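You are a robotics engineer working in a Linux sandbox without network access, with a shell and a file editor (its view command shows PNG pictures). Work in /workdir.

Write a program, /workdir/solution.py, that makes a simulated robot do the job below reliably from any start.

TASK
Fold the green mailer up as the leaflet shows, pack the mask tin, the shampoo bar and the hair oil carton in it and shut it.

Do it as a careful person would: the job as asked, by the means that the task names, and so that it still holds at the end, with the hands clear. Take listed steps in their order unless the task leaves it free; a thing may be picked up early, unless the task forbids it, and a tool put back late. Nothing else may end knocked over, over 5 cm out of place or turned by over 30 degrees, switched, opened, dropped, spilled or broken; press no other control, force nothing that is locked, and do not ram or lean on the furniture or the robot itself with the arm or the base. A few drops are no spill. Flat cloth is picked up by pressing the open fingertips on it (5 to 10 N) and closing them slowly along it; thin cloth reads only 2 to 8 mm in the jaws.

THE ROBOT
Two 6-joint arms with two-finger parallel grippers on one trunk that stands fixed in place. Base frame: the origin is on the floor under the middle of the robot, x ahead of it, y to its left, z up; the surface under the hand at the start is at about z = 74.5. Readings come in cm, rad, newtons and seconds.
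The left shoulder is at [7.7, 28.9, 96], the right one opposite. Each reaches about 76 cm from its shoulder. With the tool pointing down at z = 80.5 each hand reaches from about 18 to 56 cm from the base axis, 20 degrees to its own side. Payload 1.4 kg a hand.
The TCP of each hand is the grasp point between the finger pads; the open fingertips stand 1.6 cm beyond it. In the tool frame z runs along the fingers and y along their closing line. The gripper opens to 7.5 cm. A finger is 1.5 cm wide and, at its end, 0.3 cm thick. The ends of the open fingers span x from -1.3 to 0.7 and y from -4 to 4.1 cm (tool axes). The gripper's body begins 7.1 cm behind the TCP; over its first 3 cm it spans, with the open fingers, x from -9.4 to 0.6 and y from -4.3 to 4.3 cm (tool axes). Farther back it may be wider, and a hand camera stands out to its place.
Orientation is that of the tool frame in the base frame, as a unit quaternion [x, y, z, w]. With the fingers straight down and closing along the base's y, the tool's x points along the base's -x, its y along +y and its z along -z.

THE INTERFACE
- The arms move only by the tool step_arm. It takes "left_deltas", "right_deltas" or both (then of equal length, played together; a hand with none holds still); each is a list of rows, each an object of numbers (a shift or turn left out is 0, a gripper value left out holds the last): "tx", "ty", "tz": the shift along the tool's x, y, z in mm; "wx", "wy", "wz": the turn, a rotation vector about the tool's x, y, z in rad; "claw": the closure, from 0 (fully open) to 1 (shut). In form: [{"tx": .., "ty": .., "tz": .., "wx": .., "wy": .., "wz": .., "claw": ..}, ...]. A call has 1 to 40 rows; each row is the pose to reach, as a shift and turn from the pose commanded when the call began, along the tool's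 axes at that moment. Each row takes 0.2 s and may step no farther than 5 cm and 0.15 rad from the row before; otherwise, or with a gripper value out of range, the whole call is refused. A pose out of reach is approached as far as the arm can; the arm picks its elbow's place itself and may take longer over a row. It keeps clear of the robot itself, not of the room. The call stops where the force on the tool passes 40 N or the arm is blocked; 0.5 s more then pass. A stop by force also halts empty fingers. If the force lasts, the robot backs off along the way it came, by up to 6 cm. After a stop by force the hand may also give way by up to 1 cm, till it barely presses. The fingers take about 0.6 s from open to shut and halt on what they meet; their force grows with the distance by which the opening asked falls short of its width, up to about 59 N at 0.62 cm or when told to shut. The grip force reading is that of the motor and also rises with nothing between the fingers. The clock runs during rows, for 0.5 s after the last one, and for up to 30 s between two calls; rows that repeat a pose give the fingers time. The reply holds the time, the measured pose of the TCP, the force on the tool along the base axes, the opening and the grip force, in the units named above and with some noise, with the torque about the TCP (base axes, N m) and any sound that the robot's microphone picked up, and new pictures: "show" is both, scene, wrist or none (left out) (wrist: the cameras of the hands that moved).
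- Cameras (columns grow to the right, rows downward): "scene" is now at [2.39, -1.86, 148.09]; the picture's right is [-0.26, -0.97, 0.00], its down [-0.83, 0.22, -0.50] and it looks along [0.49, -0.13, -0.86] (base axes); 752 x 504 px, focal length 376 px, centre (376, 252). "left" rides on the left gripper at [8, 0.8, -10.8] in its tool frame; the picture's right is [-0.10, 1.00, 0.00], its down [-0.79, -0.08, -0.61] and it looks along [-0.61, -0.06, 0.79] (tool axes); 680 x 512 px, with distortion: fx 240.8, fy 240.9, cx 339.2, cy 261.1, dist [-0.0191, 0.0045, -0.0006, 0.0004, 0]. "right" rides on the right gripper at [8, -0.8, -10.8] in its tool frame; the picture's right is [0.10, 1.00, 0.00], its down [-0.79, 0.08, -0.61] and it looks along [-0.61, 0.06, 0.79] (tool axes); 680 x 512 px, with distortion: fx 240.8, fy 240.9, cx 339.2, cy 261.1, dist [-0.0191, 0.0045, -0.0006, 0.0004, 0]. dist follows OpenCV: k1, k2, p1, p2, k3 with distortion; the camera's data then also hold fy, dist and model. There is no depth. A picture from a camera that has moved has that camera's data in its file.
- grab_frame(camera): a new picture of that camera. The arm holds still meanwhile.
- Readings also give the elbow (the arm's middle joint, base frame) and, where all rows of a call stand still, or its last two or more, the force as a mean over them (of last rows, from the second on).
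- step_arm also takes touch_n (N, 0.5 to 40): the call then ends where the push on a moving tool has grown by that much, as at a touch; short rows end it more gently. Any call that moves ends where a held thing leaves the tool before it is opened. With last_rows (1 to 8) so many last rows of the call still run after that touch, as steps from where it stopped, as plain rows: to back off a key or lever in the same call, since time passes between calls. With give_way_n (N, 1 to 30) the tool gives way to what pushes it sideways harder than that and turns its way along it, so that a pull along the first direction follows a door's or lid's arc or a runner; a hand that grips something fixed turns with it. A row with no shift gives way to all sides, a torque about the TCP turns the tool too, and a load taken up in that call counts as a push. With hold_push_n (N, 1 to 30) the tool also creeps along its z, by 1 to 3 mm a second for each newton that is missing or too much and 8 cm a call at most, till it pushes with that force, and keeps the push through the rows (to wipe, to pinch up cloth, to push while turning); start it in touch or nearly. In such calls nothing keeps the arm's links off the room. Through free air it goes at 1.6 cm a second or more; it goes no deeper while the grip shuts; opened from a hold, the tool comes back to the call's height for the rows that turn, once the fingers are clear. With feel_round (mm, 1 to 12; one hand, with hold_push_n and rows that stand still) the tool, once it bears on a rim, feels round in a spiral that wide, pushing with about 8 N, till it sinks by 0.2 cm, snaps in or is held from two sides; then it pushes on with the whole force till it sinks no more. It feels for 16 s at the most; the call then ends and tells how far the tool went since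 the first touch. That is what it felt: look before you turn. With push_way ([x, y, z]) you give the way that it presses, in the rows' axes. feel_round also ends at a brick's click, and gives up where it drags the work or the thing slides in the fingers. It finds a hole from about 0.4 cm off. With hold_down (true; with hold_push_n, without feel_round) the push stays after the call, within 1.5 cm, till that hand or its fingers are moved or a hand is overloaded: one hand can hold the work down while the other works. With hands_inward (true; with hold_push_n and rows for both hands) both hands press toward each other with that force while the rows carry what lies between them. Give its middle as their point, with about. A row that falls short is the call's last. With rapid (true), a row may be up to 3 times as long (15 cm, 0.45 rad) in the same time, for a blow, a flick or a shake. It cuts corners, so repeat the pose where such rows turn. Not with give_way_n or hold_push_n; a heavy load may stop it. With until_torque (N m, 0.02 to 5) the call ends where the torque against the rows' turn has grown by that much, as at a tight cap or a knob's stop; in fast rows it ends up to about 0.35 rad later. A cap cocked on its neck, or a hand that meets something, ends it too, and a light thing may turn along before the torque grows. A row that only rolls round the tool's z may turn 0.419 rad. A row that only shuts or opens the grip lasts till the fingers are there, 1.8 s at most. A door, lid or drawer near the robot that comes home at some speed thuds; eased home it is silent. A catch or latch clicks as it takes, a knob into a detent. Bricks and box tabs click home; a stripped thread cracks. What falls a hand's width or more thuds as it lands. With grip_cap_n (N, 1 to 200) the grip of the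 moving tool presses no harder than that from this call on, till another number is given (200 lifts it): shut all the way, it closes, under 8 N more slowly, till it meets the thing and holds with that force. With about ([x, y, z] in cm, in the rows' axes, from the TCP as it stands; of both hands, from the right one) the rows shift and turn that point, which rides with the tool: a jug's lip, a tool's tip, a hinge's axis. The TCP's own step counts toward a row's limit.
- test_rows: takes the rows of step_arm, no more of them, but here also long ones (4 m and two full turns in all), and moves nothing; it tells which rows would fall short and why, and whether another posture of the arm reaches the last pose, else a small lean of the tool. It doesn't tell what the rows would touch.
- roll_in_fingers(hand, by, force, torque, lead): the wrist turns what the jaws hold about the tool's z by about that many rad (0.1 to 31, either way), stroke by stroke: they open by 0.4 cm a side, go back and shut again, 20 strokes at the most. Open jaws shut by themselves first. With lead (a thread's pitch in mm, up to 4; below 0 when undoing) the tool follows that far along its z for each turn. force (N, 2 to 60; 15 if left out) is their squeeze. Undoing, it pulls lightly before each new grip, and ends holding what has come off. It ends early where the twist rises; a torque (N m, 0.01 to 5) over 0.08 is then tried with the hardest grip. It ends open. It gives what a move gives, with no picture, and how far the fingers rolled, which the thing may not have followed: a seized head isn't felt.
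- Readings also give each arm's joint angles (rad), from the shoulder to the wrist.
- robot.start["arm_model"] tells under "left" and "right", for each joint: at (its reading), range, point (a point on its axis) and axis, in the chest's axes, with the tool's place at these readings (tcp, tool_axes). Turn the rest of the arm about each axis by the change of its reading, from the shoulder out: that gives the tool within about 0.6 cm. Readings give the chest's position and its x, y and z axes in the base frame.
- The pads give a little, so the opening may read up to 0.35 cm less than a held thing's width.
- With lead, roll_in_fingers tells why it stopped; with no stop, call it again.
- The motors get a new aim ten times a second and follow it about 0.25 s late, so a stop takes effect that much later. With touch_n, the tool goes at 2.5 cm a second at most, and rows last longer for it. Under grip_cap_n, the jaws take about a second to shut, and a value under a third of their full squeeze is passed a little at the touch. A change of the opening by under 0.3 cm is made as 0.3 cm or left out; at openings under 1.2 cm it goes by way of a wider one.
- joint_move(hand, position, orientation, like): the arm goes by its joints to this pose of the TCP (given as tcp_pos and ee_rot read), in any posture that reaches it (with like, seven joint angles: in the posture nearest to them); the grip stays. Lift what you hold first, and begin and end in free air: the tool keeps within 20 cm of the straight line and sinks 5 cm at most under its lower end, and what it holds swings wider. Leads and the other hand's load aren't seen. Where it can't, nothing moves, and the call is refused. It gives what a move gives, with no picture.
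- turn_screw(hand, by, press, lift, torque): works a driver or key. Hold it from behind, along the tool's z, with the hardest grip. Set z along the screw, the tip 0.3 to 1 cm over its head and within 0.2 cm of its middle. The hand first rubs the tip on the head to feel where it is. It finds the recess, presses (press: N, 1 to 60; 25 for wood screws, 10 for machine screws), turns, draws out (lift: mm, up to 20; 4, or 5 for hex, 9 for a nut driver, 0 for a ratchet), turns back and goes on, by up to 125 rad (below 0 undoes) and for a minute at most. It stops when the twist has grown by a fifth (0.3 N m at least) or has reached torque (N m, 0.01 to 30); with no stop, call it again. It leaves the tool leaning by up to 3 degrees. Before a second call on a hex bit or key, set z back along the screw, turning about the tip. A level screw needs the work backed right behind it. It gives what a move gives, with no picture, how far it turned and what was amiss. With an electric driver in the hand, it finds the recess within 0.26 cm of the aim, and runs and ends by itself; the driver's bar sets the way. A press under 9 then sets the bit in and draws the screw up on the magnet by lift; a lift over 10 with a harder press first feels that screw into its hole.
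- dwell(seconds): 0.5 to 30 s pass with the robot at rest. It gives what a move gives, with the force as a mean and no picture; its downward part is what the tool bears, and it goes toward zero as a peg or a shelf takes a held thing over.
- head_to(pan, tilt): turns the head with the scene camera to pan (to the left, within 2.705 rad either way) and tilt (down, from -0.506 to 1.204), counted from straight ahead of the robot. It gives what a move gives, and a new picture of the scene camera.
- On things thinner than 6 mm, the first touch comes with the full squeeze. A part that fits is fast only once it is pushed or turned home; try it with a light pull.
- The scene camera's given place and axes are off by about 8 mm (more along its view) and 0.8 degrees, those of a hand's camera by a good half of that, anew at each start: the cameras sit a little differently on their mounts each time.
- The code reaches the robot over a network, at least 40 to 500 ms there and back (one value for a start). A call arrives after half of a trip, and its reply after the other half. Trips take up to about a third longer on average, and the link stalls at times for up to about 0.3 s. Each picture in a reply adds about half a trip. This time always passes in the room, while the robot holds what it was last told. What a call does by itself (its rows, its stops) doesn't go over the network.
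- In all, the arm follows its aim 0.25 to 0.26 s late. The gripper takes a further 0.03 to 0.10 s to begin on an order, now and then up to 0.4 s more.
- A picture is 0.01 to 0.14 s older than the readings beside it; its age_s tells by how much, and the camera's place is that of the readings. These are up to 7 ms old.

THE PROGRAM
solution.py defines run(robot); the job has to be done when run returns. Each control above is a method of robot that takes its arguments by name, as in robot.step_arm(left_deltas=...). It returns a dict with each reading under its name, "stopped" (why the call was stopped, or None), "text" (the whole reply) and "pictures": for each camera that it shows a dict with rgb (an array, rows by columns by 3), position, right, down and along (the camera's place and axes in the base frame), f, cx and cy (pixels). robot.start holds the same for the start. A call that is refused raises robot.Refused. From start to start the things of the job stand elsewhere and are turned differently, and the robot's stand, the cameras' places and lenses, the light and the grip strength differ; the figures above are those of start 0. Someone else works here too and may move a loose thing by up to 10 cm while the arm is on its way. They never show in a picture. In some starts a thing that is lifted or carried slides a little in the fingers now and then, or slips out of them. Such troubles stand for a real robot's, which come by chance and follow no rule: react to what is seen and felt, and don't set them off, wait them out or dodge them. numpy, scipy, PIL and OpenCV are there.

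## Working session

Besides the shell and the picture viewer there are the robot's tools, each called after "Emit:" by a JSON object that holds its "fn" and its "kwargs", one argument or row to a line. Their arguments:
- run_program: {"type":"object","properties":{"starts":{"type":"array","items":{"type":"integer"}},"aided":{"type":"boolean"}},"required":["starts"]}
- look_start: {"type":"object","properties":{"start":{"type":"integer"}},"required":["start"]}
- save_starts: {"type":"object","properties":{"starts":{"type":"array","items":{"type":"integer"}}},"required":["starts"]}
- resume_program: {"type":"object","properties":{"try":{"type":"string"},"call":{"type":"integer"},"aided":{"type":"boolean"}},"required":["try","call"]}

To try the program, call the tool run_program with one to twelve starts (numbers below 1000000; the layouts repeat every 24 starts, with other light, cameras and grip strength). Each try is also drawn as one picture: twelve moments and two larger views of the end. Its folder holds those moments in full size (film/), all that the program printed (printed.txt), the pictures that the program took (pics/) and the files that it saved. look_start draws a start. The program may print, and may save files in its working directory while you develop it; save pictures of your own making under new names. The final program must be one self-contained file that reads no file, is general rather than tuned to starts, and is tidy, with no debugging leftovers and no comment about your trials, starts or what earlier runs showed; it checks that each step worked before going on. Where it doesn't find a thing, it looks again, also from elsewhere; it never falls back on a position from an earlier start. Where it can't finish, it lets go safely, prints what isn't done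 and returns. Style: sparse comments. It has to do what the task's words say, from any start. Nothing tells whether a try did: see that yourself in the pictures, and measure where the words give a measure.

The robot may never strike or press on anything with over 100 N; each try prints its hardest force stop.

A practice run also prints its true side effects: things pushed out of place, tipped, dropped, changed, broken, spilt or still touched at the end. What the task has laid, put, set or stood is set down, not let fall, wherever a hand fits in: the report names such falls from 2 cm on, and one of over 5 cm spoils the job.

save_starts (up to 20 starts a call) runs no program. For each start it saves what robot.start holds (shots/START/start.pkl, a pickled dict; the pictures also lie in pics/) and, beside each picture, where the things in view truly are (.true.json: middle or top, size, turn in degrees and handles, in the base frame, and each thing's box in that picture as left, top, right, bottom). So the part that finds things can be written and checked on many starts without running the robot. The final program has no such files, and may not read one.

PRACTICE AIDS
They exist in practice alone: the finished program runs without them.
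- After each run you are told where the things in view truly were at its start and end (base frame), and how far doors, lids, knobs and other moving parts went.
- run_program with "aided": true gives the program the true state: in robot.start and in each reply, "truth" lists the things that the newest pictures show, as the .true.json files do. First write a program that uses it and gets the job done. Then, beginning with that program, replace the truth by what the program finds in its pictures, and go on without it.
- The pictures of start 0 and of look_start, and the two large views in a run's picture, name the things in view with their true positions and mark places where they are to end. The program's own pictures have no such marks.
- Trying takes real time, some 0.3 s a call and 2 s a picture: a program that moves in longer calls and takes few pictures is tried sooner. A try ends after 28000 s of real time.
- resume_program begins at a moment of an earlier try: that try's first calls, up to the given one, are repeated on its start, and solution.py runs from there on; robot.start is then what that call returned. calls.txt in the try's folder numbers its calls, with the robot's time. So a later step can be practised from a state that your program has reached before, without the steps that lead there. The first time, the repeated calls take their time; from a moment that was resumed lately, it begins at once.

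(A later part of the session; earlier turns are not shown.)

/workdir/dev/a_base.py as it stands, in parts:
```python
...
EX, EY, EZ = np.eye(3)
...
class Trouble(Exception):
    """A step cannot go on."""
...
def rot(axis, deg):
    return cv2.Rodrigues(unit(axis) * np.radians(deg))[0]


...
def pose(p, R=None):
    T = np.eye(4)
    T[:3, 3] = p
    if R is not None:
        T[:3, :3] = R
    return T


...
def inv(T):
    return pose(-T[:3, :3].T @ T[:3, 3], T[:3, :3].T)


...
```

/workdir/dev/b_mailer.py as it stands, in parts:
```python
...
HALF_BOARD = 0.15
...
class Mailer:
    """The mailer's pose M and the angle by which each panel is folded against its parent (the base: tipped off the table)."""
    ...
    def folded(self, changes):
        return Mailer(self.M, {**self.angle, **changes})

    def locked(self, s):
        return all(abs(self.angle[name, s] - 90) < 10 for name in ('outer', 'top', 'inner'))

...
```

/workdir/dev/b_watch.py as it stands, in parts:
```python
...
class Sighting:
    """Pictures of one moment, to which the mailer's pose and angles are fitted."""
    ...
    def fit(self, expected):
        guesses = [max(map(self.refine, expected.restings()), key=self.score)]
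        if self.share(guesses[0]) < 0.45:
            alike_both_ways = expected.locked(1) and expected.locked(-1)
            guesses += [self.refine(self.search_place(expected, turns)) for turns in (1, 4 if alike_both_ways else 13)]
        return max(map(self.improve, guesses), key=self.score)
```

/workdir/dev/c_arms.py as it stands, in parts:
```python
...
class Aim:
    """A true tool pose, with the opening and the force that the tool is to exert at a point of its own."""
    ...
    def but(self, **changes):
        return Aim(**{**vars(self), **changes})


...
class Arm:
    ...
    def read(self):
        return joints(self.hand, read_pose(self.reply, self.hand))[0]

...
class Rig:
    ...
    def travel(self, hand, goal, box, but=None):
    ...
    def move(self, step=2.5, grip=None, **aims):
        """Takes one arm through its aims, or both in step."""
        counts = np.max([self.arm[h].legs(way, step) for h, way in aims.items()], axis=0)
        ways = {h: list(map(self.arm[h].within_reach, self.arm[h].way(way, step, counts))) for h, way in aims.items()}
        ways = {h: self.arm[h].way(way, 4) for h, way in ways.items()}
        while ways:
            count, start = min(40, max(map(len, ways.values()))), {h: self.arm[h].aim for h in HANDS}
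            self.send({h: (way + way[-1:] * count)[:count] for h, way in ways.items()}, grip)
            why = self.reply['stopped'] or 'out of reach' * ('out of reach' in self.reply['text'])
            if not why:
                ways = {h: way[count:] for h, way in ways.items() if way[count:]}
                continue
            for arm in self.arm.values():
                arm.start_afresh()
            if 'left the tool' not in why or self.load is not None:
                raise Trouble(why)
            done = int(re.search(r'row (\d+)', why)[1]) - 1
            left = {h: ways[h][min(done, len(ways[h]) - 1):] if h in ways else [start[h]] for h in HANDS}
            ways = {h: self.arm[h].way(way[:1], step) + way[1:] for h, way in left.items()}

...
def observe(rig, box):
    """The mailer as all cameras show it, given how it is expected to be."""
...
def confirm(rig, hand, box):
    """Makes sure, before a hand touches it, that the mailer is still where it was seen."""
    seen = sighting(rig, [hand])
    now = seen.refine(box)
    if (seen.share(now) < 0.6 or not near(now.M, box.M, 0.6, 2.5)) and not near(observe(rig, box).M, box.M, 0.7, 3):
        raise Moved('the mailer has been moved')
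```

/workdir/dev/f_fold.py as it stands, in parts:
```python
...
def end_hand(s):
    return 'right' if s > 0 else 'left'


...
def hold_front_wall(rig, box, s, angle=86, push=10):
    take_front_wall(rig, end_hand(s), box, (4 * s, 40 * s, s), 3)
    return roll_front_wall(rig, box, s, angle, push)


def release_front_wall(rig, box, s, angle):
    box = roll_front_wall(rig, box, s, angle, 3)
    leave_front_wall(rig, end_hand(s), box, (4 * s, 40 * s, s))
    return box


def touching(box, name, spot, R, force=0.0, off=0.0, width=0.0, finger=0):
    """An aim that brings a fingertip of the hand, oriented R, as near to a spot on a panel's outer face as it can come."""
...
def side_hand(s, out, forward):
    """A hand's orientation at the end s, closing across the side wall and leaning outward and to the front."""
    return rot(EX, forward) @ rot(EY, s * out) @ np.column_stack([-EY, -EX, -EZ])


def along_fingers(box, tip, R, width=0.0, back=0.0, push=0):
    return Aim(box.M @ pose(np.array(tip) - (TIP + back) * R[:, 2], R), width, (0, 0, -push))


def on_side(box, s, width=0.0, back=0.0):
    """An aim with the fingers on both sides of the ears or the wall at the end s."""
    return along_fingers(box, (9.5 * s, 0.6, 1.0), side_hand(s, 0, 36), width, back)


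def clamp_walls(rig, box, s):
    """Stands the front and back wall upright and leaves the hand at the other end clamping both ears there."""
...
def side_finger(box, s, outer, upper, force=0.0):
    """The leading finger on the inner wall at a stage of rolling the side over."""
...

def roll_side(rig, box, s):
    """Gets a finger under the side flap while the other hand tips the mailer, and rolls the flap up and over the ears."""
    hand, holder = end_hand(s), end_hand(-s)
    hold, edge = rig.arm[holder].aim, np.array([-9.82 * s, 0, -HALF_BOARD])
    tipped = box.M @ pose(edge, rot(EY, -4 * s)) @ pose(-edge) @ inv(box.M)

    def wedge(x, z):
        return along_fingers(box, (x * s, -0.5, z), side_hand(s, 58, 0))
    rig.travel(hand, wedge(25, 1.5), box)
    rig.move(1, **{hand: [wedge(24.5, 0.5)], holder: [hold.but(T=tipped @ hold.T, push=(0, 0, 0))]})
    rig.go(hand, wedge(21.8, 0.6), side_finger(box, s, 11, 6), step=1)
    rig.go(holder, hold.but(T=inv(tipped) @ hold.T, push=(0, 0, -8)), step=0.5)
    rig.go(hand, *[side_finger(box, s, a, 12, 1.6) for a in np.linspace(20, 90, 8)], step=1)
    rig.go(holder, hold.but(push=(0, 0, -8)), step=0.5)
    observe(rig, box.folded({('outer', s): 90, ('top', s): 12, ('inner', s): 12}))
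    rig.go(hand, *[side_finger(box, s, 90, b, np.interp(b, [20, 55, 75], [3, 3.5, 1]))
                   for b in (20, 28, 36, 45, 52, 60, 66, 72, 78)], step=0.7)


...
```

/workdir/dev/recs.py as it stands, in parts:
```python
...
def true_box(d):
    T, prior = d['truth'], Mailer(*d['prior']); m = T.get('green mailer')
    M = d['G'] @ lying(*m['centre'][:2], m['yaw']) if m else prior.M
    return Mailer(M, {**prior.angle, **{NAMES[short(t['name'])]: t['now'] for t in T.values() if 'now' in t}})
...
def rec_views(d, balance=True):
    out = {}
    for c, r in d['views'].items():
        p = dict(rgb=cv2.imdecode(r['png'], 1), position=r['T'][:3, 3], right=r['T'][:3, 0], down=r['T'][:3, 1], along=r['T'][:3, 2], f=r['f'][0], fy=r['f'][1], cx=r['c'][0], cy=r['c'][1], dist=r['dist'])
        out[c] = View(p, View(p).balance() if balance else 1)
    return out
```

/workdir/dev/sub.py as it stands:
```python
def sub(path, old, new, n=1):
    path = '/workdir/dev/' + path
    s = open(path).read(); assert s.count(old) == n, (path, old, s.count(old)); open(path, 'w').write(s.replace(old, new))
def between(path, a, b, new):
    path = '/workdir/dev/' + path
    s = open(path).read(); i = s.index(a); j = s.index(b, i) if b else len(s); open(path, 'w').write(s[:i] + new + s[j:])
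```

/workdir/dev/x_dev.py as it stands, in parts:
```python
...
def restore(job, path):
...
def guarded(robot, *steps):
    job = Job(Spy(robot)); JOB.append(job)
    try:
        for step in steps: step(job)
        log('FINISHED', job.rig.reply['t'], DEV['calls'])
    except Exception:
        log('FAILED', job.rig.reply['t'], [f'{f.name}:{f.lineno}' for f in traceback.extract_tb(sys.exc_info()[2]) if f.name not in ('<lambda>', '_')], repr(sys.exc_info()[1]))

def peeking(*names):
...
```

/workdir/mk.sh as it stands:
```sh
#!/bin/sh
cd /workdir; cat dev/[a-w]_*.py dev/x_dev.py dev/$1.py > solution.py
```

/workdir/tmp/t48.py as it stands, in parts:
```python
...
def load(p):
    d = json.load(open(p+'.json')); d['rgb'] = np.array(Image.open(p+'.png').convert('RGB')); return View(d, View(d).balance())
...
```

```bash
cd /workdir && awk '$1>=311 && $1<=350' runs/089_start74/moves.txt | grep -v "^ *obs\|peek\|==" | cut -c1-170 | head -40; sed -n 1,216p dev/a_base.py | grep -n "STIFFNESS\|FRICTION\|^TIP\|class \|^def " | head -50
```

```text
  312 810.7 clamp_walls:1507>travel:934 l 17 [46.1  9.7 85. ] err [ 0.  -0.1  0. ] F [ 0.  0. -0.] read [-1.  1. -1.] w 3.0
  314 814.7 fold_side:1583>clamp_walls:1509 l 9 [46.8  9.7 79. ] err [-0.  -0.1  0.1] F [ 0.  0. -0.] read [ 3. -1.  2.] w 0.23
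  315 818.4 fold_side:1583>clamp_walls:1510 l 13 [44.6  9.7 78. ] err [-0.1  0.   0.1] F [ 0. -0. -0.] read [ 2. -2.  1.] w 0.23
  319 826.1 clamp_walls:1512>travel:934 r 12 [38.5 -9.8 82.1] err [-0.2  0.  -0. ] F [ 0.  0. -0.] read [ 1. -0.  2.] w 3.38
  320 828.6 fold_side:1583>clamp_walls:1513 r 7 [43.2 -9.6 75.6] err [-0.  -0.2 -0.1] F [-0. -0.  1.] read [-2. -1.  2.] w 3.38
  321 829.6 clamp_walls:1514>settle:1009 r 1 [43.2 -9.6 75.6] err [0.  0.2 0.1] F [ 0.  0. -1.] read [-1. -1. -0.] w 3.38
  322 830.7 clamp_walls:1514>settle:1009 r 1 [43.2 -9.6 75.6] err [ 0.1 -0.2 -0. ] F [ 0.  0. -1.] read [-4. -3.  1.] w 3.38
  323 831.8 clamp_walls:1514>settle:1009 r 1 [43.2 -9.6 75.6] err [-0.  -0.  -0.1] F [-1. -1.  1.] read [ 1. -1.  0.] w 3.38
  324 835.0 fold_side:1583>clamp_walls:1515 r 3 [43.2 -9.6 75.6] err [-0.2 -0.2 -0.2] F [-1. -0.  2.] read [-3. -2.  1.] w 0.23
  325 837.8 fold_side:1583>clamp_walls:1516 l 8 [40.3  9.4 83.5] err [-0.2  0.   0. ] F [ 1. -0. -1.] read [ 2. -0. -1.] w 3.0
  326 839.1 take_front_wall:1375>travel:929 l 1 [40.3  9.4 83.5] err [-0.2  0.1  0. ] F [ 0. -0. -0.] read [ 1. -0.  0.] w 2.39
  327 846.2 take_front_wall:1375>travel:934 l 20 [32.2  3.5 82. ] err [-0.3 -0.2 -0. ] F [ 2. -1. -2.] read [ 2. -0.  2.] w 2.39
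  329 848.9 hold_front_wall:1429>take_front_wall:1377 l 5 [35.1  3.6 76.9] err [-0.2 -0.1 -0. ] F [ 1. -0. -1.] read [-3.  1.  2.] w 2.39
  330 851.3 hold_front_wall:1429>take_front_wall:1378 l 6 [35.1  3.6 76.9] err [ 0.  -0.3  0.1] F [-1.  1. -2.] read [-2.  1.  5.] w 0.23
  331 854.8 hold_front_wall:1430>roll_front_wall:1424 l 12 [36.4  3.7 77.3] err [-0.1 -0.3  0.1] F [-0.  2. -3.] read [-2. -0.  6.] w 0.23
  332 856.4 fold_side:1583>clamp_walls:1518 r 1 [43.2 -9.6 75.6] err [-0.3 -0.3 -0.4] F [-2. -1.  3.] read [1. 1. 1.] w 0.23
  333 858.4 release_front_wall:1434>roll_front_wall:1424 l 5 [36.3  3.7 77.2] err [-0.  -0.4  0.1] F [ 0.  0. -3.] read [ 3. -2.  2.] w 0.23
  334 860.3 release_front_wall:1435>leave_front_wall:1384 l 5 [36.3  3.7 77.2] err [-0.2 -0.1 -0. ] F [-0.  0.  0.] read [ 2. -2. -2.] w 2.43
  335 862.2 release_front_wall:1435>leave_front_wall:1385 l 5 [36.   3.6 83.6] err [-0.2 -0.1 -0. ] F [-0.  1.  1.] read [-0. -0. -2.] w 2.43
  339 867.6 roll_side:1541>travel:929 l 1 [36.   3.6 83.6] err [-0.2 -0.1  0. ] F [0. 0. 0.] read [ 0.  0. -1.] w 0.0
  340 875.2 roll_side:1541>travel:934 l 21 [40.5 24.7 76.2] err [-0.1  0.1 -0. ] F [ 0. -0. -0.] read [-1. -1.  0.] w 0.0
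  341 876.6 fold_side:1589>roll_side:1542 l 2 [40.5 24.2 75.2] err [-0.1 -0.  -0. ] F [-0.  0.  0.] read [-0.  0.  1.] w 0.0
  341 876.6 fold_side:1589>roll_side:1542 r 2 [43.2 -9.7 75.7] err [-0.5 -0.2 -0.3] F [-0. -0.  1.] read [ 4.  4. -2.] w 0.23
  342 878.6 fold_side:1589>roll_side:1543 l 5 [40.6 21.3 77. ] err [-0.2  0.  -0.1] F [-0.  0.  0.] read [ 3.  4. -4.] w 0.0
  343 881.6 fold_side:1589>roll_side:1544 r 10 [43.2 -9.5 75.6] err [-0.6 -0.1 -0.5] F [-2. -1. -3.] read [-6. -7. 11.] w 0.23
  344 888.3 fold_side:1589>roll_side:1545 l 25 [41.2  7.8 86.3] err [-0.3 -0.1 -0.1] F [ 1. -2. -1.] read [-1.  2.  0.] w 0.46
  345 889.6 fold_side:1589>roll_side:1546 r 2 [43.2 -9.6 75.6] err [-0.4 -0.2 -0.5] F [-1. -0. -6.] read [2. 2. 5.] w 0.23
  349 898.5 fold_side:1589>roll_side:1548 l 23 [41.3  6.5 76.8] err [-0.  -0.   0.2] F [ 1.  0. -3.] read [-2.  2.  1.] w 3.19
  350 901.3 fold_side:1590>lock_side:1560 l 9 [44.9  6.8 76.3] err [-0.5 -0.1 -0. ] F [ 2. -0. -2.] read [-1.  1.  3.] w 3.12
24:TIP = 1.65
27:class Trouble(Exception):
31:class Moved(Trouble):
35:def unit(v):
39:def sind(deg):
43:def cosd(deg):
47:def rot(axis, deg):
51:def rotvec(R):
55:def pose(p, R=None):
63:def small(x):
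67:def inv(T):
71:def apply(T, pts):
75:def gap(A, B):
79:def near(A, B, distance, angle):
83:def blend(A, B, s):
88:def shifted(T, d):
92:def heading(T):
99:STIFFNESS = np.array([80, 80, 80, 10, 10, 10.0])
100:FRICTION = np.radians([0.16, 0.37, 0.24, 0.29, 0.32, 0.21])
104:def joints(hand, T):
122:def chain(hand, q):
137:def weight_torques(hand, q):
144:def capsules(hand, T, width):
157:def arm_gap(one, two):
168:def gripper_gaps(T, width, points):
178:def point_gaps(T, width, parts, points):
185:def slab_gap(parts):
191:def lowest(parts):
195:def read_pose(reply, hand):
199:class Calibration:
208:        play = 0.1 * np.tanh(torques / 0.05 - 1.5 * slack / FRICTION)
```

```bash
cd /workdir && cat > tmp/cl.py <<'E'
import pickle,glob,re,sys
def short(n):
    return ''.join(w[0] for w in n.split()[2:]).upper() if n != 'green mailer lid' else 'lid'
for run in sys.argv[1:]:
  for d in sorted(glob.glob(f'/workdir/runs/{run}_start*')):
    log=open(d+'/log.txt').read()
    m=re.search(r'== roll a side.*?\n(.*?)(?===)',log,re.S)
    if not m: continue
    obs=[int(x) for x in re.findall(r'obs(\d+)',m[1])]
    out=[]
    for o in obs[:4]:
        try: r=pickle.load(open(d+f'/rec_{o:03d}.pkl','rb'))
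        except Exception: continue
        T={short(n):t['now'] for n,t in r['truth'].items() if 'now' in t}
        out.append(f"{T.get('FW')}/{T.get('BW')}")
    mv=open(d+'/moves.txt').read().split('== roll a side')
    n=[len(re.findall(r'lock_side',x.split('==')[0])) for x in mv[1:]]
    print(d[-11:],out,'cycles',[(k-4)//2 for k in n], 'STOP' if re.search('STOP.*lock_side',log) else '')
E
python3 tmp/cl.py 069 071 074 089
```

```text
Traceback (most recent call last):
  File "/workdir/tmp/cl.py", line 16, in <module>
    mv=open(d+'/moves.txt').read().split('== roll a side')
       ~~~~^^^^^^^^^^^^^^^^
FileNotFoundError: [Errno 2] No such file or directory: '/workdir/runs/069_start10/moves.txt'
```

```bash
cd /workdir && sed -i "s#mv=open(d+'/moves.txt').read().split('== roll a side')#import os; mv=(open(d+'/moves.txt').read() if os.path.exists(d+'/moves.txt') else '').split('== roll a side')#" tmp/cl.py && python3 tmp/cl.py 071 074 089
```

```text
071_start23 ['59.9/88.2', '88.4/87.4', '88.5/87.5', '88.6/None'] cycles [5, 0] 
071_start25 ['59.5/88.2', '87.5/90.3', '87.6/90.3', 'None/None'] cycles [0, 0] 
071_start27 ['59.8/87.8', '88.8/88.0', '89.0/88.1', 'None/None'] cycles [0, 0] 
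071_start32 ['59.7/88.3', '88.2/89.6', '88.2/89.6', 'None/None'] cycles [0, 0, 1] STOP
071_start33 ['58.2/88.1', '87.8/87.8', '87.9/87.9', 'None/None'] cycles [0, 0] 
071_start35 ['59.4/87.8', '87.8/88.8', '87.8/88.8', 'None/None'] cycles [0, 0] 
071_start36 ['59.0/89.0', '88.4/88.6', '88.6/88.7', 'None/None'] cycles [0, 0] 
071_start38 ['59.3/87.4', '88.3/87.7', '88.4/87.8', 'None/None'] cycles [0, 0] 
071_start40 ['59.5/87.4', '88.1/87.4', '88.2/87.5', 'None/None'] cycles [0, 0] 
071_start41 ['59.6/87.8', '88.1/88.7', '88.1/88.8', 'None/None'] cycles [0, 0] 
071_start43 ['59.2/87.9', '88.3/88.3', '88.6/88.6', 'None/None'] cycles [0, 0] 
074_start50 ['58.9/88.1', '88.0/89.0', '88.1/89.1', 'None/None'] cycles [0, 0] 
074_start52 ['59.5/88.0', '87.5/87.5', '87.4/87.4', 'None/None'] cycles [0, 0] 
074_start53 ['59.6/86.9', '88.6/86.7', '88.9/86.9', 'None/None'] cycles [1, 0] 
074_start54 ['59.0/88.2', '89.0/87.0', '89.1/87.1', 'None/None'] cycles [0, 0] 
074_start55 ['58.8/87.8', '87.9/88.3', '87.8/88.3', 'None/None'] cycles [4, 0] 
074_start58 ['59.6/88.7', '88.0/89.2', '88.0/89.2', 'None/None'] cycles [0, 0] 
074_start61 ['59.5/87.8', '88.4/87.7', '88.5/87.7', 'None/None'] cycles [0, 0] 
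074_start63 ['59.5/88.1', '88.7/88.8', '88.6/88.8', '88.6/None'] cycles [1, 0] 
074_start66 ['59.2/88.3', '87.8/87.5', '88.0/87.6', 'None/None'] cycles [0, 0, 6, 6, 6] STOP
074_start69 ['59.8/87.5', '88.9/87.0', '89.1/87.1', 'None/None'] cycles [0, 0] 
074_start70 ['59.4/87.4', '88.9/87.5', '88.9/87.5', 'None/None'] cycles [0, 0] 
089_start72 ['59.2/87.3', '89.0/87.0', '89.4/87.3', 'None/None'] cycles [1, 2] 
089_start74 ['59.9/88.6', '88.3/81.4', '88.2/81.3', '60.9/76.3'] cycles [6, -2, -2, 6] 
089_start76 ['59.9/88.1', '88.4/87.0', '88.6/87.1', 'None/None'] cycles [2, 1] 
089_start82 ['59.2/87.8', '88.2/88.8', '88.1/88.7', 'None/None'] cycles [1, 2] 
```

```bash
cd /workdir && for s in 72 74 76 82; do echo "-- $s"; cut -c1-200 runs/088_start$s/printed.txt | head -8; done; ls runs/088_start74; head -3 runs/088_start74/calls.txt; grep -n -i "stop\|click" runs/088_start7[246]/calls.txt runs/088_start82/calls.txt | cut -c1-200 | head -20
```

```text
-- 72
Trying to roll a side wall in: stopped in row 2 (left hand): the force on the tool passed its limit at 40 N (the readings are from after the stop); the commanded pose is now the measured one.
Trying to roll a side wall in: the mailer has been moved.
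Trying to roll a side wall in: the mailer has been moved.
Trying to roll a side wall in: the mailer has been moved.
Stopped: it was not possible to roll a side wall in. Not done: fold the mailer up, pack the things, shut the mailer.
-- 74
Trying to roll a side wall in: stopped in row 4 (right hand): the force on the tool passed its limit at 40 N (the readings are from after the stop); the commanded pose is now the measured one.
The mailer is folded, packed and shut.
-- 76
Trying to roll a side wall in: stopped in row 2 (left hand): the force on the tool passed its limit at 40 N (the readings are from after the stop); the commanded pose is now the measured one.
Trying to roll a side wall in: the tabs have not clicked into their slots.
Trying to roll a side wall in: the tabs have not clicked into their slots.
Trying to roll a side wall in: the tabs have not clicked into their slots.
Stopped: it was not possible to roll a side wall in. Not done: fold the mailer up, pack the things, shut the mailer.
-- 82
Trying to roll a side wall in: stopped in row 2 (right hand): the force on the tool passed its limit at 40 N (the readings are from after the stop); the commanded pose is now the measured one.
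The mailer is folded, packed and shut.
calls.txt
film
film.png
pics
printed.txt
solution.py
1 2.4 s step_arm
2 3.8 s head_to
3 4.3 s grab_frame
```

```bash
cd /workdir && cat > tmp/cs.py <<'E'
import sys,re
d,a,b=sys.argv[1],int(sys.argv[2]),int(sys.argv[3])
L=[l.split() for l in open(f'/workdir/runs/{d}/calls.txt')]
out=[];t0=0
for l in L:
    n,t=int(l[0]),float(l[1])
    if a<=n<=b: out.append(f"[{n}]G" if l[3]=='grab_frame' and not (out and out[-1].endswith('G')) else 'G' if l[3]=='grab_frame' else 'D' if l[3]=='dwell' else f"{t-t0:.1f}")
    t0=t
print(d,' '.join(out))
E
python3 tmp/cs.py 089_start74 311 352; python3 tmp/cs.py 088_start72 245 335;  python3 tmp/cs.py 088_start76 320 420; python3 tmp/cs.py 088_start74 290 420; python3 tmp/cs.py 088_start82 320 420
```

```text
089_start74 [311]G 7.5 [313]G 3.6 3.7 [316]G G G 6.2 2.5 1.0 1.1 1.1 3.2 2.8 1.3 7.1 [328]G 2.3 2.4 3.5 1.6 2.0 1.9 1.9 [336]G G G 3.8 7.6 1.4 2.0 3.0 6.7 1.3 [346]G G G 7.4 2.8 [351]G 2.0
088_start72 3.1 15.2 1.0 5.7 D 2.4 3.6 2.8 2.2 1.7 7.6 [256]G G G 7.0 [260]G 3.3 3.5 [263]G G G 6.8 2.2 0.9 0.9 0.9 3.4 3.3 1.0 8.2 [275]G 1.8 2.3 3.3 1.4 1.8 2.0 1.8 [283]G G G 4.5 7.9 1.2 1.8 2.8 5.1 1.1 [293]G G G 7.8 2.4 1.5 4.4 1.1 1.3 1.5 2.1 2.2 [305]G G G 33.4 4.7 [310]G G G 12.1 [314]G 1.8 1.4 3.6 1.7 1.8 4.0 [321]G G G 11.4 4.3 [326]G 2.8 2.6 [329]G G G 33.9 2.2 0.8 1.2
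088_start76 5.5 D 3.0 12.6 5.7 D 2.3 3.5 2.8 2.1 1.7 7.2 [332]G G G 7.1 [336]G 3.0 3.4 [339]G G G 5.9 2.1 0.8 0.8 0.9 2.9 2.8 1.0 7.5 [351]G 1.7 2.1 3.2 0.8 1.7 1.9 1.7 [359]G G G 5.2 8.3 1.0 1.7 2.6 6.9 1.0 [369]G G G 8.0 2.4 1.4 3.9 1.1 0.8 1.3 2.1 2.1 [381]G G G 33.2 7.6 [386]G G G 6.9 [390]G 2.3 1.6 [393]G G G 10.5 3.8 4.2 1.9 1.2 4.1 1.2 2.2 1.4 2.4 1.0 1.2 1.4 1.3 1.4 1.2 1.2 1.0 4.0 1.3 1.3 2.1 2.1 [419]G G
088_start74 3.7 3.9 [292]G G G 6.3 2.4 1.1 1.0 1.2 3.8 2.7 1.1 8.3 [304]G 2.2 2.6 3.4 1.6 2.0 2.2 1.9 [312]G G G 3.4 11.9 1.4 1.9 3.1 6.9 1.3 [322]G G G 8.5 2.8 1.6 1.7 1.6 2.4 2.4 [332]G G G 28.9 5.5 [337]G G G 10.1 [341]G 2.7 1.8 [344]G G G 7.9 4.8 1.8 4.4 1.5 1.9 1.8 2.9 4.4 3.4 4.5 4.0 [359]G G G 11.6 [363]G 2.7 1.9 [366]G G G 3.2 6.4 1.4 1.9 2.5 7.1 1.3 [376]G G G 8.2 2.6 1.8 4.6 1.5 3.4 4.6 3.5 4.6 3.9 [389]G G G 10.6 [393]G 1.5 1.2 1.1 1.1 1.3 2.7 1.4 13.6 1.2 1.1 1.1 2.4 1.2 1.0 1.1 2.0 1.2 2.6 8.3 [413]G G G G 5.4 [418]G 1.8 1.2
088_start82 3.3 2.9 1.1 7.3 [324]G 1.8 2.2 3.3 1.5 1.8 2.1 1.8 [332]G G G 4.0 11.1 1.2 1.7 2.9 6.8 1.1 [342]G G G 8.1 2.7 1.7 4.4 1.6 3.3 4.4 3.6 5.1 3.8 [355]G G G 6.3 [359]G 2.4 2.0 [362]G G G 3.0 6.2 1.2 1.8 2.2 6.4 1.1 [372]G G G 7.8 2.8 2.1 4.1 1.2 0.9 1.4 2.4 2.2 [384]G G G 14.7 8.6 [389]G G G 6.4 [393]G 2.4 2.1 [396]G G G 3.1 3.5 4.6 2.0 4.4 1.3 2.0 1.3 2.2 4.4 3.2 4.8 3.5 [412]G G G 10.4 [416]G 1.3 1.1 0.9 0.9
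```

```bash
cd /workdir && cat > tmp/pp.py <<'E'
import pickle,cv2,numpy as np,sys
ims=[]
for spec in sys.argv[1:]:
    d,n,c=spec.split(':')
    r=pickle.load(open(f'/workdir/runs/{d}/rec_{int(n):03d}.pkl','rb'))
    im=cv2.imdecode(r['views'][c]['png'],1)[...,::-1]
    im=im[200:440,220:460] if c!='scene' else im[130:370,256:496]
    ims.append(cv2.resize(im,None,fx=2,fy=2,interpolation=cv2.INTER_CUBIC))
cv2.imwrite('/workdir/tmp/pp.png',np.hstack(ims))
E
grep -A3 "== roll a side" runs/089_start82/log.txt | head -4 | cut -c1-100; python3 tmp/pp.py 089_start74:26:right 089_start74:26:left
```

```text
== roll a side wall in 759.5 cp 325
      obs31 q0.92 [41.8  0.1] -90 BW=88 LBE=92
      obs32 q0.90 [41.8  0.2] -90 FW=86 RFE=97/90 LBE=88
      obs33 q0.93 [41.7 -0.1] -90 RFE=95/90 RBE=92 LOW=90 LWT=13 LIW=11
```

View /workdir/tmp/pp.png

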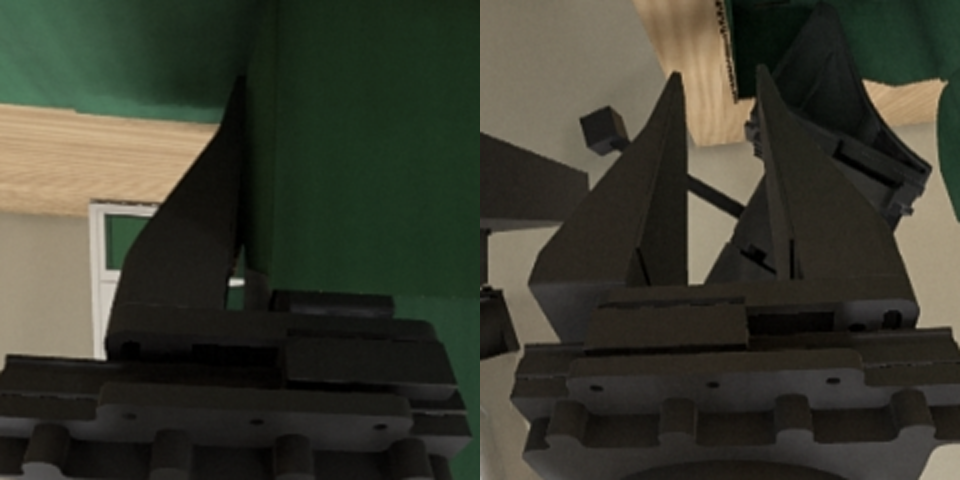

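```bash
cd /workdir && cat > dev/e2.py <<'E'

def run(robot):
    def go(job):
        restore(job, '089_start74/cp_311')
        peeking('FW', 'BW')
        box = clamp_walls(job.rig, job.box, -1)
        observe(job.rig, box)
    guarded(robot, go)
E
./mk.sh e2
```

```text
(no output)
```

Emit:
{"fn": "resume_program", "kwargs": {
  "try": "089_start74",
  "call": 311,
  "aided": true
}}

```text
start 74: the program ran to its end; ended at 873 s after 42 calls; force stops 0; side effects: mailer right front ear is still touched; mailer right back ear is still touched; picture: runs/090_start74/film.png
truly, at the start (base frame, cm): green mailer middle [40.9, 1.0, 74.6], turned -97.0 degrees; mask tin middle [43.0, -30.6, 75.7], turned 51.0 degrees; green mailer inside top [41.3, 0.9, 74.8], turned -97.0 degrees; shampoo bar middle [54.7, 24.4, 75.5], turned -137.0 degrees; hair oil carton middle [68.3, 25.6, 75.6], turned 74.0 degrees; green mailer left front ear middle [33.7, 13.9, 74.6], turned to -0.0 degrees (shut 90.0, open 0.0); green mailer left wall top middle [42.8, 17.4, 74.6], turned to 0.0 degrees (shut 90.0, open 0.0); green mailer left inner wall middle [43.2, 20.8, 74.6], turned to 0.0 degrees (shut 90.0, open 0.0); green mailer left outer wall middle [42.4, 13.9, 74.6], turned to -0.0 degrees (shut 90.0, open 0.0); green mailer right front ear middle [30.9, -9.9, 74.6], turned to -0.0 degrees (shut 90.0, open 0.0); green mailer front wall middle [32.2, 2.0, 74.6], turned to 0.0 degrees (shut 90.0, open 0.0); green mailer left back ear middle [50.9, 11.9, 74.6], turned to 0.0 degrees (shut 90.0, open 0.0); green mailer right outer wall middle [39.4, -11.9, 74.6], turned to -0.0 degrees (shut 90.0, open 0.0); green mailer right wall top middle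 [39.0, -15.4, 74.6], turned to 0.0 degrees (shut 90.0, open 0.0); green mailer right inner wall middle [38.6, -18.8, 74.6], turned to 0.0 degrees (shut 90.0, open 0.0); green mailer back wall middle [49.6, 0.0, 74.6], turned to -0.0 degrees (shut 90.0, open 0.0)
truly, at the end (base frame, cm): green mailer middle [40.8, 0.8, 74.7], turned -86.0 degrees; green mailer inside top [41.2, 0.9, 74.9], turned -86.0 degrees; shampoo bar middle [56.8, 35.6, 75.5], turned -85.0 degrees; hair oil carton middle [68.3, 25.6, 75.6], turned 74.0 degrees; green mailer right front ear middle [38.2, -8.9, 77.8], turned to 89.7 degrees (shut 90.0, open 0.0); green mailer right back ear middle [44.6, -8.4, 77.9], turned to 89.7 degrees (shut 90.0, open 0.0); green mailer right outer wall middle [41.7, -12.1, 74.7], turned to 0.1 degrees (shut 90.0, open 0.0); green mailer right wall top middle [41.9, -15.6, 74.7], turned to -0.1 degrees (shut 90.0, open 0.0); green mailer front wall middle [35.0, 0.4, 77.8], turned to 88.7 degrees (shut 90.0, open 0.0); green mailer left front ear middle [36.9, 9.9, 77.7], turned to 94.2 degrees (shut 90.0, open 0.0); green mailer right inner wall middle [42.1, -19.0, 74.7], turned to 0.0 degrees (shut 90.0, open 0.0); green mailer back wall middle [46.5, 1.2, 77.9], turned to 88.1 degrees (shut 90.0, open 0.0); green mailer right lid wing middle [47.4, -9.8, 86.6], turned to 0.2 degrees (shut 90.0, open 0.0); green mailer left back ear middle [43.3, 10.7, 77.8], turned to 85.3 degrees (shut 90.0, open 0.0); green mailer lid middle [46.7, 1.2, 86.6], turned to -0.2 degrees (shut 90.0, open 0.0); green mailer left lid wing middle [46.0, 12.2, 86.6], turned to -0.3 degrees (shut 90.0, open 0.0)
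truly, parts that move: green mailer left front ear turns from 90 (shut) to 0 (open) degrees: -0 at the start, -0 to 160.5 on the way, 94.2 at the end; green mailer left wall top turns from 90 (shut) to 0 (open) degrees: 0 at the start, 0 to 0 on the way, -0 at the end; green mailer left inner wall turns from 90 (shut) to 0 (open) degrees: 0 at the start, 0 to 0 on the way, -0 at the end; green mailer left outer wall turns from 90 (shut) to 0 (open) degrees: -0 at the start, -0.6 to 1.1 on the way, 0.3 at the end; green mailer right front ear turns from 90 (shut) to 0 (open) degrees: -0 at the start, -0 to 158 on the way, 89.7 at the end; green mailer front wall turns from 90 (shut) to 0 (open) degrees: 0 at the start, -0.8 to 103.9 on the way, 88.7 at the end; green mailer left back ear turns from 90 (shut) to 0 (open) degrees: 0 at the start, -2.7 to 145.7 on the way, 85.3 at the end; green mailer right outer wall turns from 90 (shut) to 0 (open) degrees: -0 at the start, -0 to 1.4 on the way, 0.1 at the end
```

```bash
cd /workdir; grep -E "peek|obs|clamp_walls|front_wall" runs/090_start74/moves.txt | cut -c1-150 | awk '/peek/{printf " %s\n", $0; next}{printf "%s", substr($0,1,125)}' | tr -s ' ' | cut -c1-330
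```

```text
 312 808.6 clamp_walls:1507>travel:934 l 17 [46.1 9.7 85. ] err [ 0. -0.3 0.1] F [ 0. -0. -1.] read [-1. 1. 0.] w 3.0 314 812.9 guarded:2285>clamp_walls:1509 l 9 [46.8 9.7 79. ] err [-0. 0. -0.] F [ 0. -0. -0.] read [-2. 1. 1.] w 0.23 peek {'BW': 58.7, 'FW': 60.0}
 316 817.2 guarded:2285>clamp_walls:1510 l 13 [44.6 9.7 78. ] err [-0.1 0.1 -0. ] F [ 0. -0. -0.] read [ 2. -2. 0.] w 0.2 peek {'BW': 88.4, 'FW': 59.8}
 obs25 q0.93 [42.3 -0.2] -87 FW=60 BW=88 RFE=92 RBE=86 LFE=94 LBE=87 321 825.7 clamp_walls:1512>travel:934 r 12 [38.7 -9.9 82.1] err [-0.2 -0.1 -0.1] F [0. 0. 0.] read [-0. -1. 1.] w 3.38 322 828.1 guarded:2285>clamp_walls:1513 r 7 [43.4 -9.6 75.6] err [-0.1 -0.2 -0.1] F [-0. -0. 1.] read [-2. -1. 1.] w 3.38 peek {'BW': 88.4}
 324 829.8 clamp_walls:1514>settle:1009 r 1 [43.4 -9.6 75.6] err [-0.2 0.2 0. ] F [ 1. 0. -1.] read [ 0. -2. -1.] w 3.38 peek {'BW': 88.4}
 326 831.4 clamp_walls:1514>settle:1009 r 1 [43.4 -9.6 75.6] err [ 0.2 -0.1 0. ] F [-0. -0. 0.] read [-1. -1. 0.] w 3.38 peek {'BW': 88.4}
 328 833.1 clamp_walls:1514>settle:1009 r 1 [43.4 -9.6 75.6] err [-0. 0. -0.] F [ 0. 0. -0.] read [ 0. -0. -0.] w 3.38 peek {'BW': 88.4}
 330 837.4 guarded:2285>clamp_walls:1515 r 3 [43.4 -9.6 75.6] err [-0.1 -0. -0.1] F [-0. -0. 1.] read [-0. -0. 0.] w 0.27 peek {'BW': 88.4}
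 332 840.9 guarded:2285>clamp_walls:1516 l 8 [40.2 9.4 83.5] err [-0.2 0.1 -0. ] F [ 0. -0. 0.] read [-1. 2. 0.] w 3.0 peek {'BW': 88.4, 'FW': 59.8}
 334 842.8 take_front_wall:1375>travel:929 l 1 [40.2 9.4 83.5] err [-0.3 0.2 -0. ] F [ 1. -0. -0.] read [ 1. -1. 0.] w 2. 335 850.7 take_front_wall:1375>travel:934 l 24 [32.2 3.3 82. ] err [-0.2 -0.1 -0. ] F [ 1. -1. -1.] read [0. 0. 1.] w 2.39 337 853.4 hold_front_wall:1429>take_front_wall:1377 l 5 [35.1 3.4 76.9] err [-0. -0.1
 339 856.4 hold_front_wall:1429>take_front_wall:1378 l 6 [35.1 3.4 76.9] err [ 0. -0.2 0.1] F [-1. 1. -1.] read [-0. 1. peek {'FW': 59.9, 'BW': 88.3}
 341 860.4 hold_front_wall:1430>roll_front_wall:1424 l 12 [36.4 3.5 77.3] err [-0.1 -0.2 0.1] F [-0. 1. -4.] read [-3. 1 peek {'FW': 88.9, 'BW': 88.2}
 343 862.6 guarded:2285>clamp_walls:1518 r 1 [43.4 -9.6 75.6] err [-0.3 0.1 -0.2] F [-1. -0. 1.] read [ 1. -0. 1.] w 0.23 peek {'FW': 89.0, 'BW': 88.3}
 345 865.1 release_front_wall:1434>roll_front_wall:1424 l 5 [36.3 3.5 77.2] err [ 0. -0.2 0.1] F [ 1. -1. -5.] read [ 1. peek {'FW': 88.7, 'BW': 88.1}
 347 867.8 release_front_wall:1435>leave_front_wall:1384 l 5 [36.3 3.5 77.2] err [-0.1 -0. 0. ] F [ 0. -0. -1.] read [ 1. peek {'FW': 88.7, 'BW': 88.1}
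 349 870.4 release_front_wall:1435>leave_front_wall:1385 l 5 [36. 3.5 83.6] err [-0.2 -0.1 0. ] F [ 0. 0. -0.] read [ 1. peek {'FW': 88.7, 'BW': 88.1}
 obs26 q0.91 [42. 0.1] -87 FW=89 RBE=85/90
```

```bash
cd /workdir && cat dev/recs.py dev/lib.py | head -50; cat dev/sub.py
```

```text
exec(open('/workdir/dev/lib.py').read())
def short(n): return ''.join(w[0] for w in n.split()[2:]).upper() if n != 'green mailer lid' else 'lid'
NAMES = dict(FW='front', BW='back', lid='lid', TF='tuck')
for c, s in (('L', -1), ('R', 1)):
    NAMES.update({c + 'OW': ('outer', s), c + 'WT': ('top', s), c + 'IW': ('inner', s), c + 'FE': ('front ear', s), c + 'BE': ('back ear', s), c + 'LW': ('wing', s)})
SHORT = {'base': 'tip', **{v: k for k, v in NAMES.items()}}
CREASES = list(PANELS)[1:]
def true_box(d):
    T, prior = d['truth'], Mailer(*d['prior']); m = T.get('green mailer')
    M = d['G'] @ lying(*m['centre'][:2], m['yaw']) if m else prior.M
    return Mailer(M, {**prior.angle, **{NAMES[short(t['name'])]: t['now'] for t in T.values() if 'now' in t}})
def crop(view, box, size=420, img=None, draw=None):
    uv = view.project(box.cloud()); lo, hi = np.clip(uv.min(0) - 12, 0, 750), np.clip(uv.max(0) + 12, 0, [view.rgb.shape[1], view.rgb.shape[0]])
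    k = size / max((hi - lo).max(), 50); A = np.array([[k, 0, -k * lo[0]], [0, k, -k * lo[1]]])
    im = cv2.warpAffine(np.ascontiguousarray(view.rgb[..., ::-1]) if img is None else img, A, (size, size), flags=cv2.INTER_CUBIC)
    for pts, col in draw or []:
        for p in (pts @ A[:, :2].T + A[:, 2]): cv2.circle(im, tuple(np.int32(np.clip(p, -9, 999) * 4)), 4, col, -1, shift=2)
    return im
def rec_views(d, balance=True):
    out = {}
    for c, r in d['views'].items():
        p = dict(rgb=cv2.imdecode(r['png'], 1), position=r['T'][:3, 3], right=r['T'][:3, 0], down=r['T'][:3, 1], along=r['T'][:3, 2], f=r['f'][0], fy=r['f'][1], cx=r['c'][0], cy=r['c'][1], dist=r['dist'])
        out[c] = View(p, View(p).balance() if balance else 1)
    return out
import glob, pickle, sys
for f in sorted(glob.glob('/workdir/dev/[a-w]_*.py')): exec(compile(open(f).read(), f, 'exec'))
sys.path.insert(0, '/workdir/dev')
from mont import mont
np.set_printoptions(precision=2, suppress=True, linewidth=200)
def unview(d):
    v = View.__new__(View); v.__dict__.update(d); return v
import json
def pic(path):
    d = json.load(open(path + '.json')); d['rgb'] = cv2.imread(path + '.png')[..., ::-1]
    return d
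def rec(path):
    d = pickle.load(open(path if path.startswith('/') else '/workdir/runs/' + path, 'rb'))
    for c, v in d['views'].items():
        T = v['T']
        d['views'][c] = View(dict(rgb=cv2.imdecode(v['png'], 1), position=T[:3, 3], right=T[:3, 0], down=T[:3, 1], along=T[:3, 2], f=v['f'][0], fy=v['f'][1], cx=v['c'][0], cy=v['c'][1], dist=v['dist']))
    return d
def sub(path, old, new, n=1):
    path = '/workdir/dev/' + path
    s = open(path).read(); assert s.count(old) == n, (path, old, s.count(old)); open(path, 'w').write(s.replace(old, new))
def between(path, a, b, new):
    path = '/workdir/dev/' + path
    s = open(path).read(); i = s.index(a); j = s.index(b, i) if b else len(s); open(path, 'w').write(s[:i] + new + s[j:])
```

```bash
cd /workdir && cat > tmp/cl2.py <<'E'
exec(open('/workdir/dev/recs.py').read())
for run in sys.argv[1:]:
  for d in sorted(glob.glob(f'/workdir/runs/{run}_start*')):
    log=open(d+'/log.txt').read()
    m=re.search(r'== roll a side.*?\n(.*?)(?===)',log,re.S)
    if not m: continue
    o=[int(x) for x in re.findall(r'obs(\d+)',m[1])][1]
    r=pickle.load(open(d+f'/rec_{o:03d}.pkl','rb'))
    seen=Sighting(list(rec_views(r).values()), r['arms']); t=true_box(r)
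    b=seen.fit(Mailer(*r['prior']))
    print(d[-11:], *[f"{b.angle[n]:.1f}/{t.angle[n]:.1f}" for n in ('front','back')], end=' | ', flush=True)
E
time python3 tmp/cl2.py 071 074 089
```

```text
071_start23 85.7/88.4 87.5/87.4 | 071_start25 87.5/87.5 90.5/90.3 | 071_start27 87.7/88.8 88.4/88.0 | 071_start32 88.4/88.2 89.2/89.6 | 071_start33 87.5/87.8 87.5/87.8 | 071_start35 87.4/87.8 88.8/88.8 | 071_start36 87.2/88.4 88.7/88.6 | 071_start38 88.3/88.3 88.2/87.7 | 071_start40 87.4/88.1 88.3/87.4 | 071_start41 87.4/88.1 88.7/88.7 | 071_start43 87.0/88.3 89.1/88.3 | 074_start50 86.7/88.0 89.1/89.0 | 074_start52 86.8/87.5 87.6/87.5 | 074_start53 88.7/88.6 87.1/86.7 | 074_start54 89.3/89.0 87.2/87.0 | 074_start55 88.6/87.9 88.2/88.3 | 074_start58 85.7/88.0 89.2/89.2 | 074_start61 88.1/88.4 87.6/87.7 | 074_start63 88.9/88.7 88.8/88.8 | 074_start66 85.2/87.8 87.8/87.5 | 074_start69 89.0/88.9 87.5/87.0 | 074_start70 88.9/88.9 88.0/87.5 | 089_start72 88.6/89.0 87.7/87.0 | 089_start74 87.7/88.3 81.8/81.4 | 089_start76 87.1/88.4 87.4/87.0 | 089_start82 86.2/88.2 88.8/88.8 | 
real	1m10.998s
user	1m9.611s
sys	0m0.441s
```

```bash
cd /workdir && cp -r dev bak/dev_088 && python3 - <<'E'
exec(open('dev/sub.py').read())
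between('f_fold.py', 'def roll_side(', None, '''def raise_side(rig, box, s):
    """Gets a finger under the side flap while the other hand tips the mailer, and stands the flap up."""
    hand, holder = end_hand(s), end_hand(-s)
    hold, edge = rig.arm[holder].aim, np.array([-9.82 * s, 0, -HALF_BOARD])
    tipped = box.M @ pose(edge, rot(EY, -4 * s)) @ pose(-edge) @ inv(box.M)

    def wedge(x, z):
        return along_fingers(box, (x * s, -0.5, z), side_hand(s, 58, 0))
    rig.travel(hand, wedge(25, 1.5), box)
    rig.move(1, **{hand: [wedge(24.5, 0.5)], holder: [hold.but(T=tipped @ hold.T, push=(0, 0, 0))]})
    rig.go(hand, wedge(21.8, 0.6), side_finger(box, s, 11, 6), step=1)
    rig.go(holder, hold.but(T=inv(tipped) @ hold.T, push=(0, 0, -8)), step=0.5)
    rig.go(hand, *[side_finger(box, s, a, 12, 1.6) for a in np.linspace(20, 90, 8)], step=1)
    rig.go(holder, hold.but(push=(0, 0, -8)), step=0.5)
    observe(rig, box.folded({('outer', s): 90, ('top', s): 12, ('inner', s): 12}))


def raise_curled_side(rig, box, s):
    """Stands a side flap up that has sprung open again, with one finger behind it and one above."""
    def behind(a, force=0, off=0):
        stage = box.folded({('outer', s): a})
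        return touching(stage, ('outer', s), (14.1 * s, -0.5), side_hand(s, min(100 - a, 52), 36), force, off, 7.3, -s)
    start = box.angle['outer', s]
    rig.travel(end_hand(s), behind(start, off=2.5), box)
    rig.go(end_hand(s), *[behind(a, np.interp(a, [start, 90], [0, 4])) for a in np.linspace(start, 90, 6)], step=0.7)


def roll_side(rig, box, s):
    """Rolls the side flap up and over the ears."""
    curl = (box.angle['top', s] + box.angle['inner', s]) / 2
    (raise_curled_side if curl > 30 else raise_side)(rig, box, s)
    rig.go(end_hand(s), *[side_finger(box, s, 90, b, np.interp(b, [20, 55, 75], [3, 3.5, 1]))
                          for b in (20, 28, 36, 45, 52, 60, 66, 72, 78) if b > min(curl, 70)], step=0.7)


def astride(box, s, z, width, force=0, y=-3.6):
    """An aim with the fingers on both sides of the rolled wall at the end s, and the gripper's heel at the height z."""
    R, heel, x = side_hand(s, 0, 46), np.array([0.6, 0, -7.1]), 9.3 - 0.3 * max(0, width - 1.3)
    return Aim(box.M @ pose(np.array([x * s, y, z]) - R @ heel, R), width, (0, 0, -force), heel)


def press_home(rig, box, s):
    with suppress(Stopped):
        rig.go(end_hand(s), astride(box, s, 6.9, 1.5, 21), step=0.4)
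    rig.go(end_hand(s), astride(box, s, 7, 2.2), astride(box, s, 7.6, 2.2), step=0.7)


def lock_side(rig, box, s):
    """Squeezes the rolled wall, leans the gripper's heel on it and eases the grip, until both tabs click into their slots."""
    hand, due, force, seated = end_hand(s), rig.clicks + 2, 12, False
    rig.go(hand, astride(box, s, 8, 3.2, y=-5), astride(box, s, 8, 3.2), step=0.7)
    for _ in range(10):
        try:
            if not seated:
                rig.go(hand, astride(box, s, 7.3, 3.2), step=0.7)
                rig.go(hand, astride(box, s, 7.3, 0), step=0.4)
            rig.go(hand, astride(box, s, 6.9, 0, force), step=0.4)
            rig.go(hand, astride(box, s, 6.9, 1.3, force), step=0.4)
            force, seated = min(force + 4, 22), force < 22 or not seated
        except Stopped:
            seated = False
        if rig.clicks >= due:
            break
    press_home(rig, box, s)
    if rig.clicks < due:
        raise Trouble('the tabs have not clicked into their slots')
    return box.folded({(name, s): 90 for name in ('outer', 'top', 'inner', 'front ear', 'back ear')})


def hold_far_end(rig, box, s):
    """Has the hand at the other end hold the mailer and keep its walls upright."""
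    holder = end_hand(-s)
    if box.locked(-s):
        rig.travel(holder, on_side(box, -s, 3, 8), box)
        confirm(rig, holder, box)
        rig.go(holder, on_side(box, -s, 3), step=1.2)
        rig.go(holder, on_side(box, -s), step=0.7)
        return observe(rig, box)
    if box.angle['outer', s] > 25:
        return observe(rig, hold_front_wall(rig, box, -s, 89))
    box = observe(rig, clamp_walls(rig, box, s))
    if box.angle['back'] < 85 or box.angle['front'] < 83:
        raise Trouble('the walls do not stand upright')
    return box


def fold_side(rig, box, s):
    """Rolls one side over its ears, unless it already hangs there, and locks it, while the other hand holds the far end."""
    hand, holder, hanging = end_hand(s), end_hand(-s), box.angle['outer', s] > 70
    by_front_wall = box.angle['outer', s] > 25 and not box.locked(-s)
    box = hold_far_end(rig, box, s)
    if hanging:
        box = box.folded({('outer', s): 90, ('top', s): 70, ('inner', s): 105})
        rig.travel(hand, on_side(box, s, 3.2, 9), box)
    else:
        roll_side(rig, box, s)
    box = lock_side(rig, box, s)
    if box.locked(-s):
        rig.go(holder, on_side(box, -s, 2.2), astride(box, -s, 7.6, 2.2), step=0.7)
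        press_home(rig, box, -s)
    rig.go(hand, on_side(box, s, 2.6), on_side(box, s, 2.6, 9), step=1.2)
    if by_front_wall:
        return release_front_wall(rig, box, -s, 88)
    rig.go(holder, on_side(box, -s, 2.6), on_side(box, -s, 2.6, 9), step=1.2)
    return box
''')
sub('c_arms.py', """                raise Trouble(why)
            done""", """                raise Stopped(why)
            done""")
E
sed -n 22,34p dev/a_base.py; sed -n 1,21p dev/a_base.py
```

```text
DOWN = np.diag([-1.0, 1.0, -1.0])
TABLE = 74.5
TIP = 1.65


class Trouble(Exception):
    """A step cannot go on."""


class Moved(Trouble):
    """What a hand was about to touch is no longer where it was seen."""


"""Folds the green mailer, packs the mask tin, the shampoo bar and the hair oil carton, and shuts the lid.

The arms and cameras are first calibrated on the flat blank. From then on a jointed model of the mailer is
fitted to the pictures after every step, and a step is repeated until the model shows that it has worked.
"""
import re
from contextlib import suppress
from functools import cached_property
from itertools import product

import numpy as np
import cv2
from scipy.ndimage import gaussian_filter1d, map_coordinates
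from scipy.spatial import cKDTree
from scipy.spatial.transform import Rotation as Rot

# Lengths are in cm and angles in degrees, except for joint angles (rad).
HANDS = ('left', 'right')
SIDE = {'left': 1, 'right': -1}
OTHER = {'left': 'right', 'right': 'left'}
EX, EY, EZ = np.eye(3)
```

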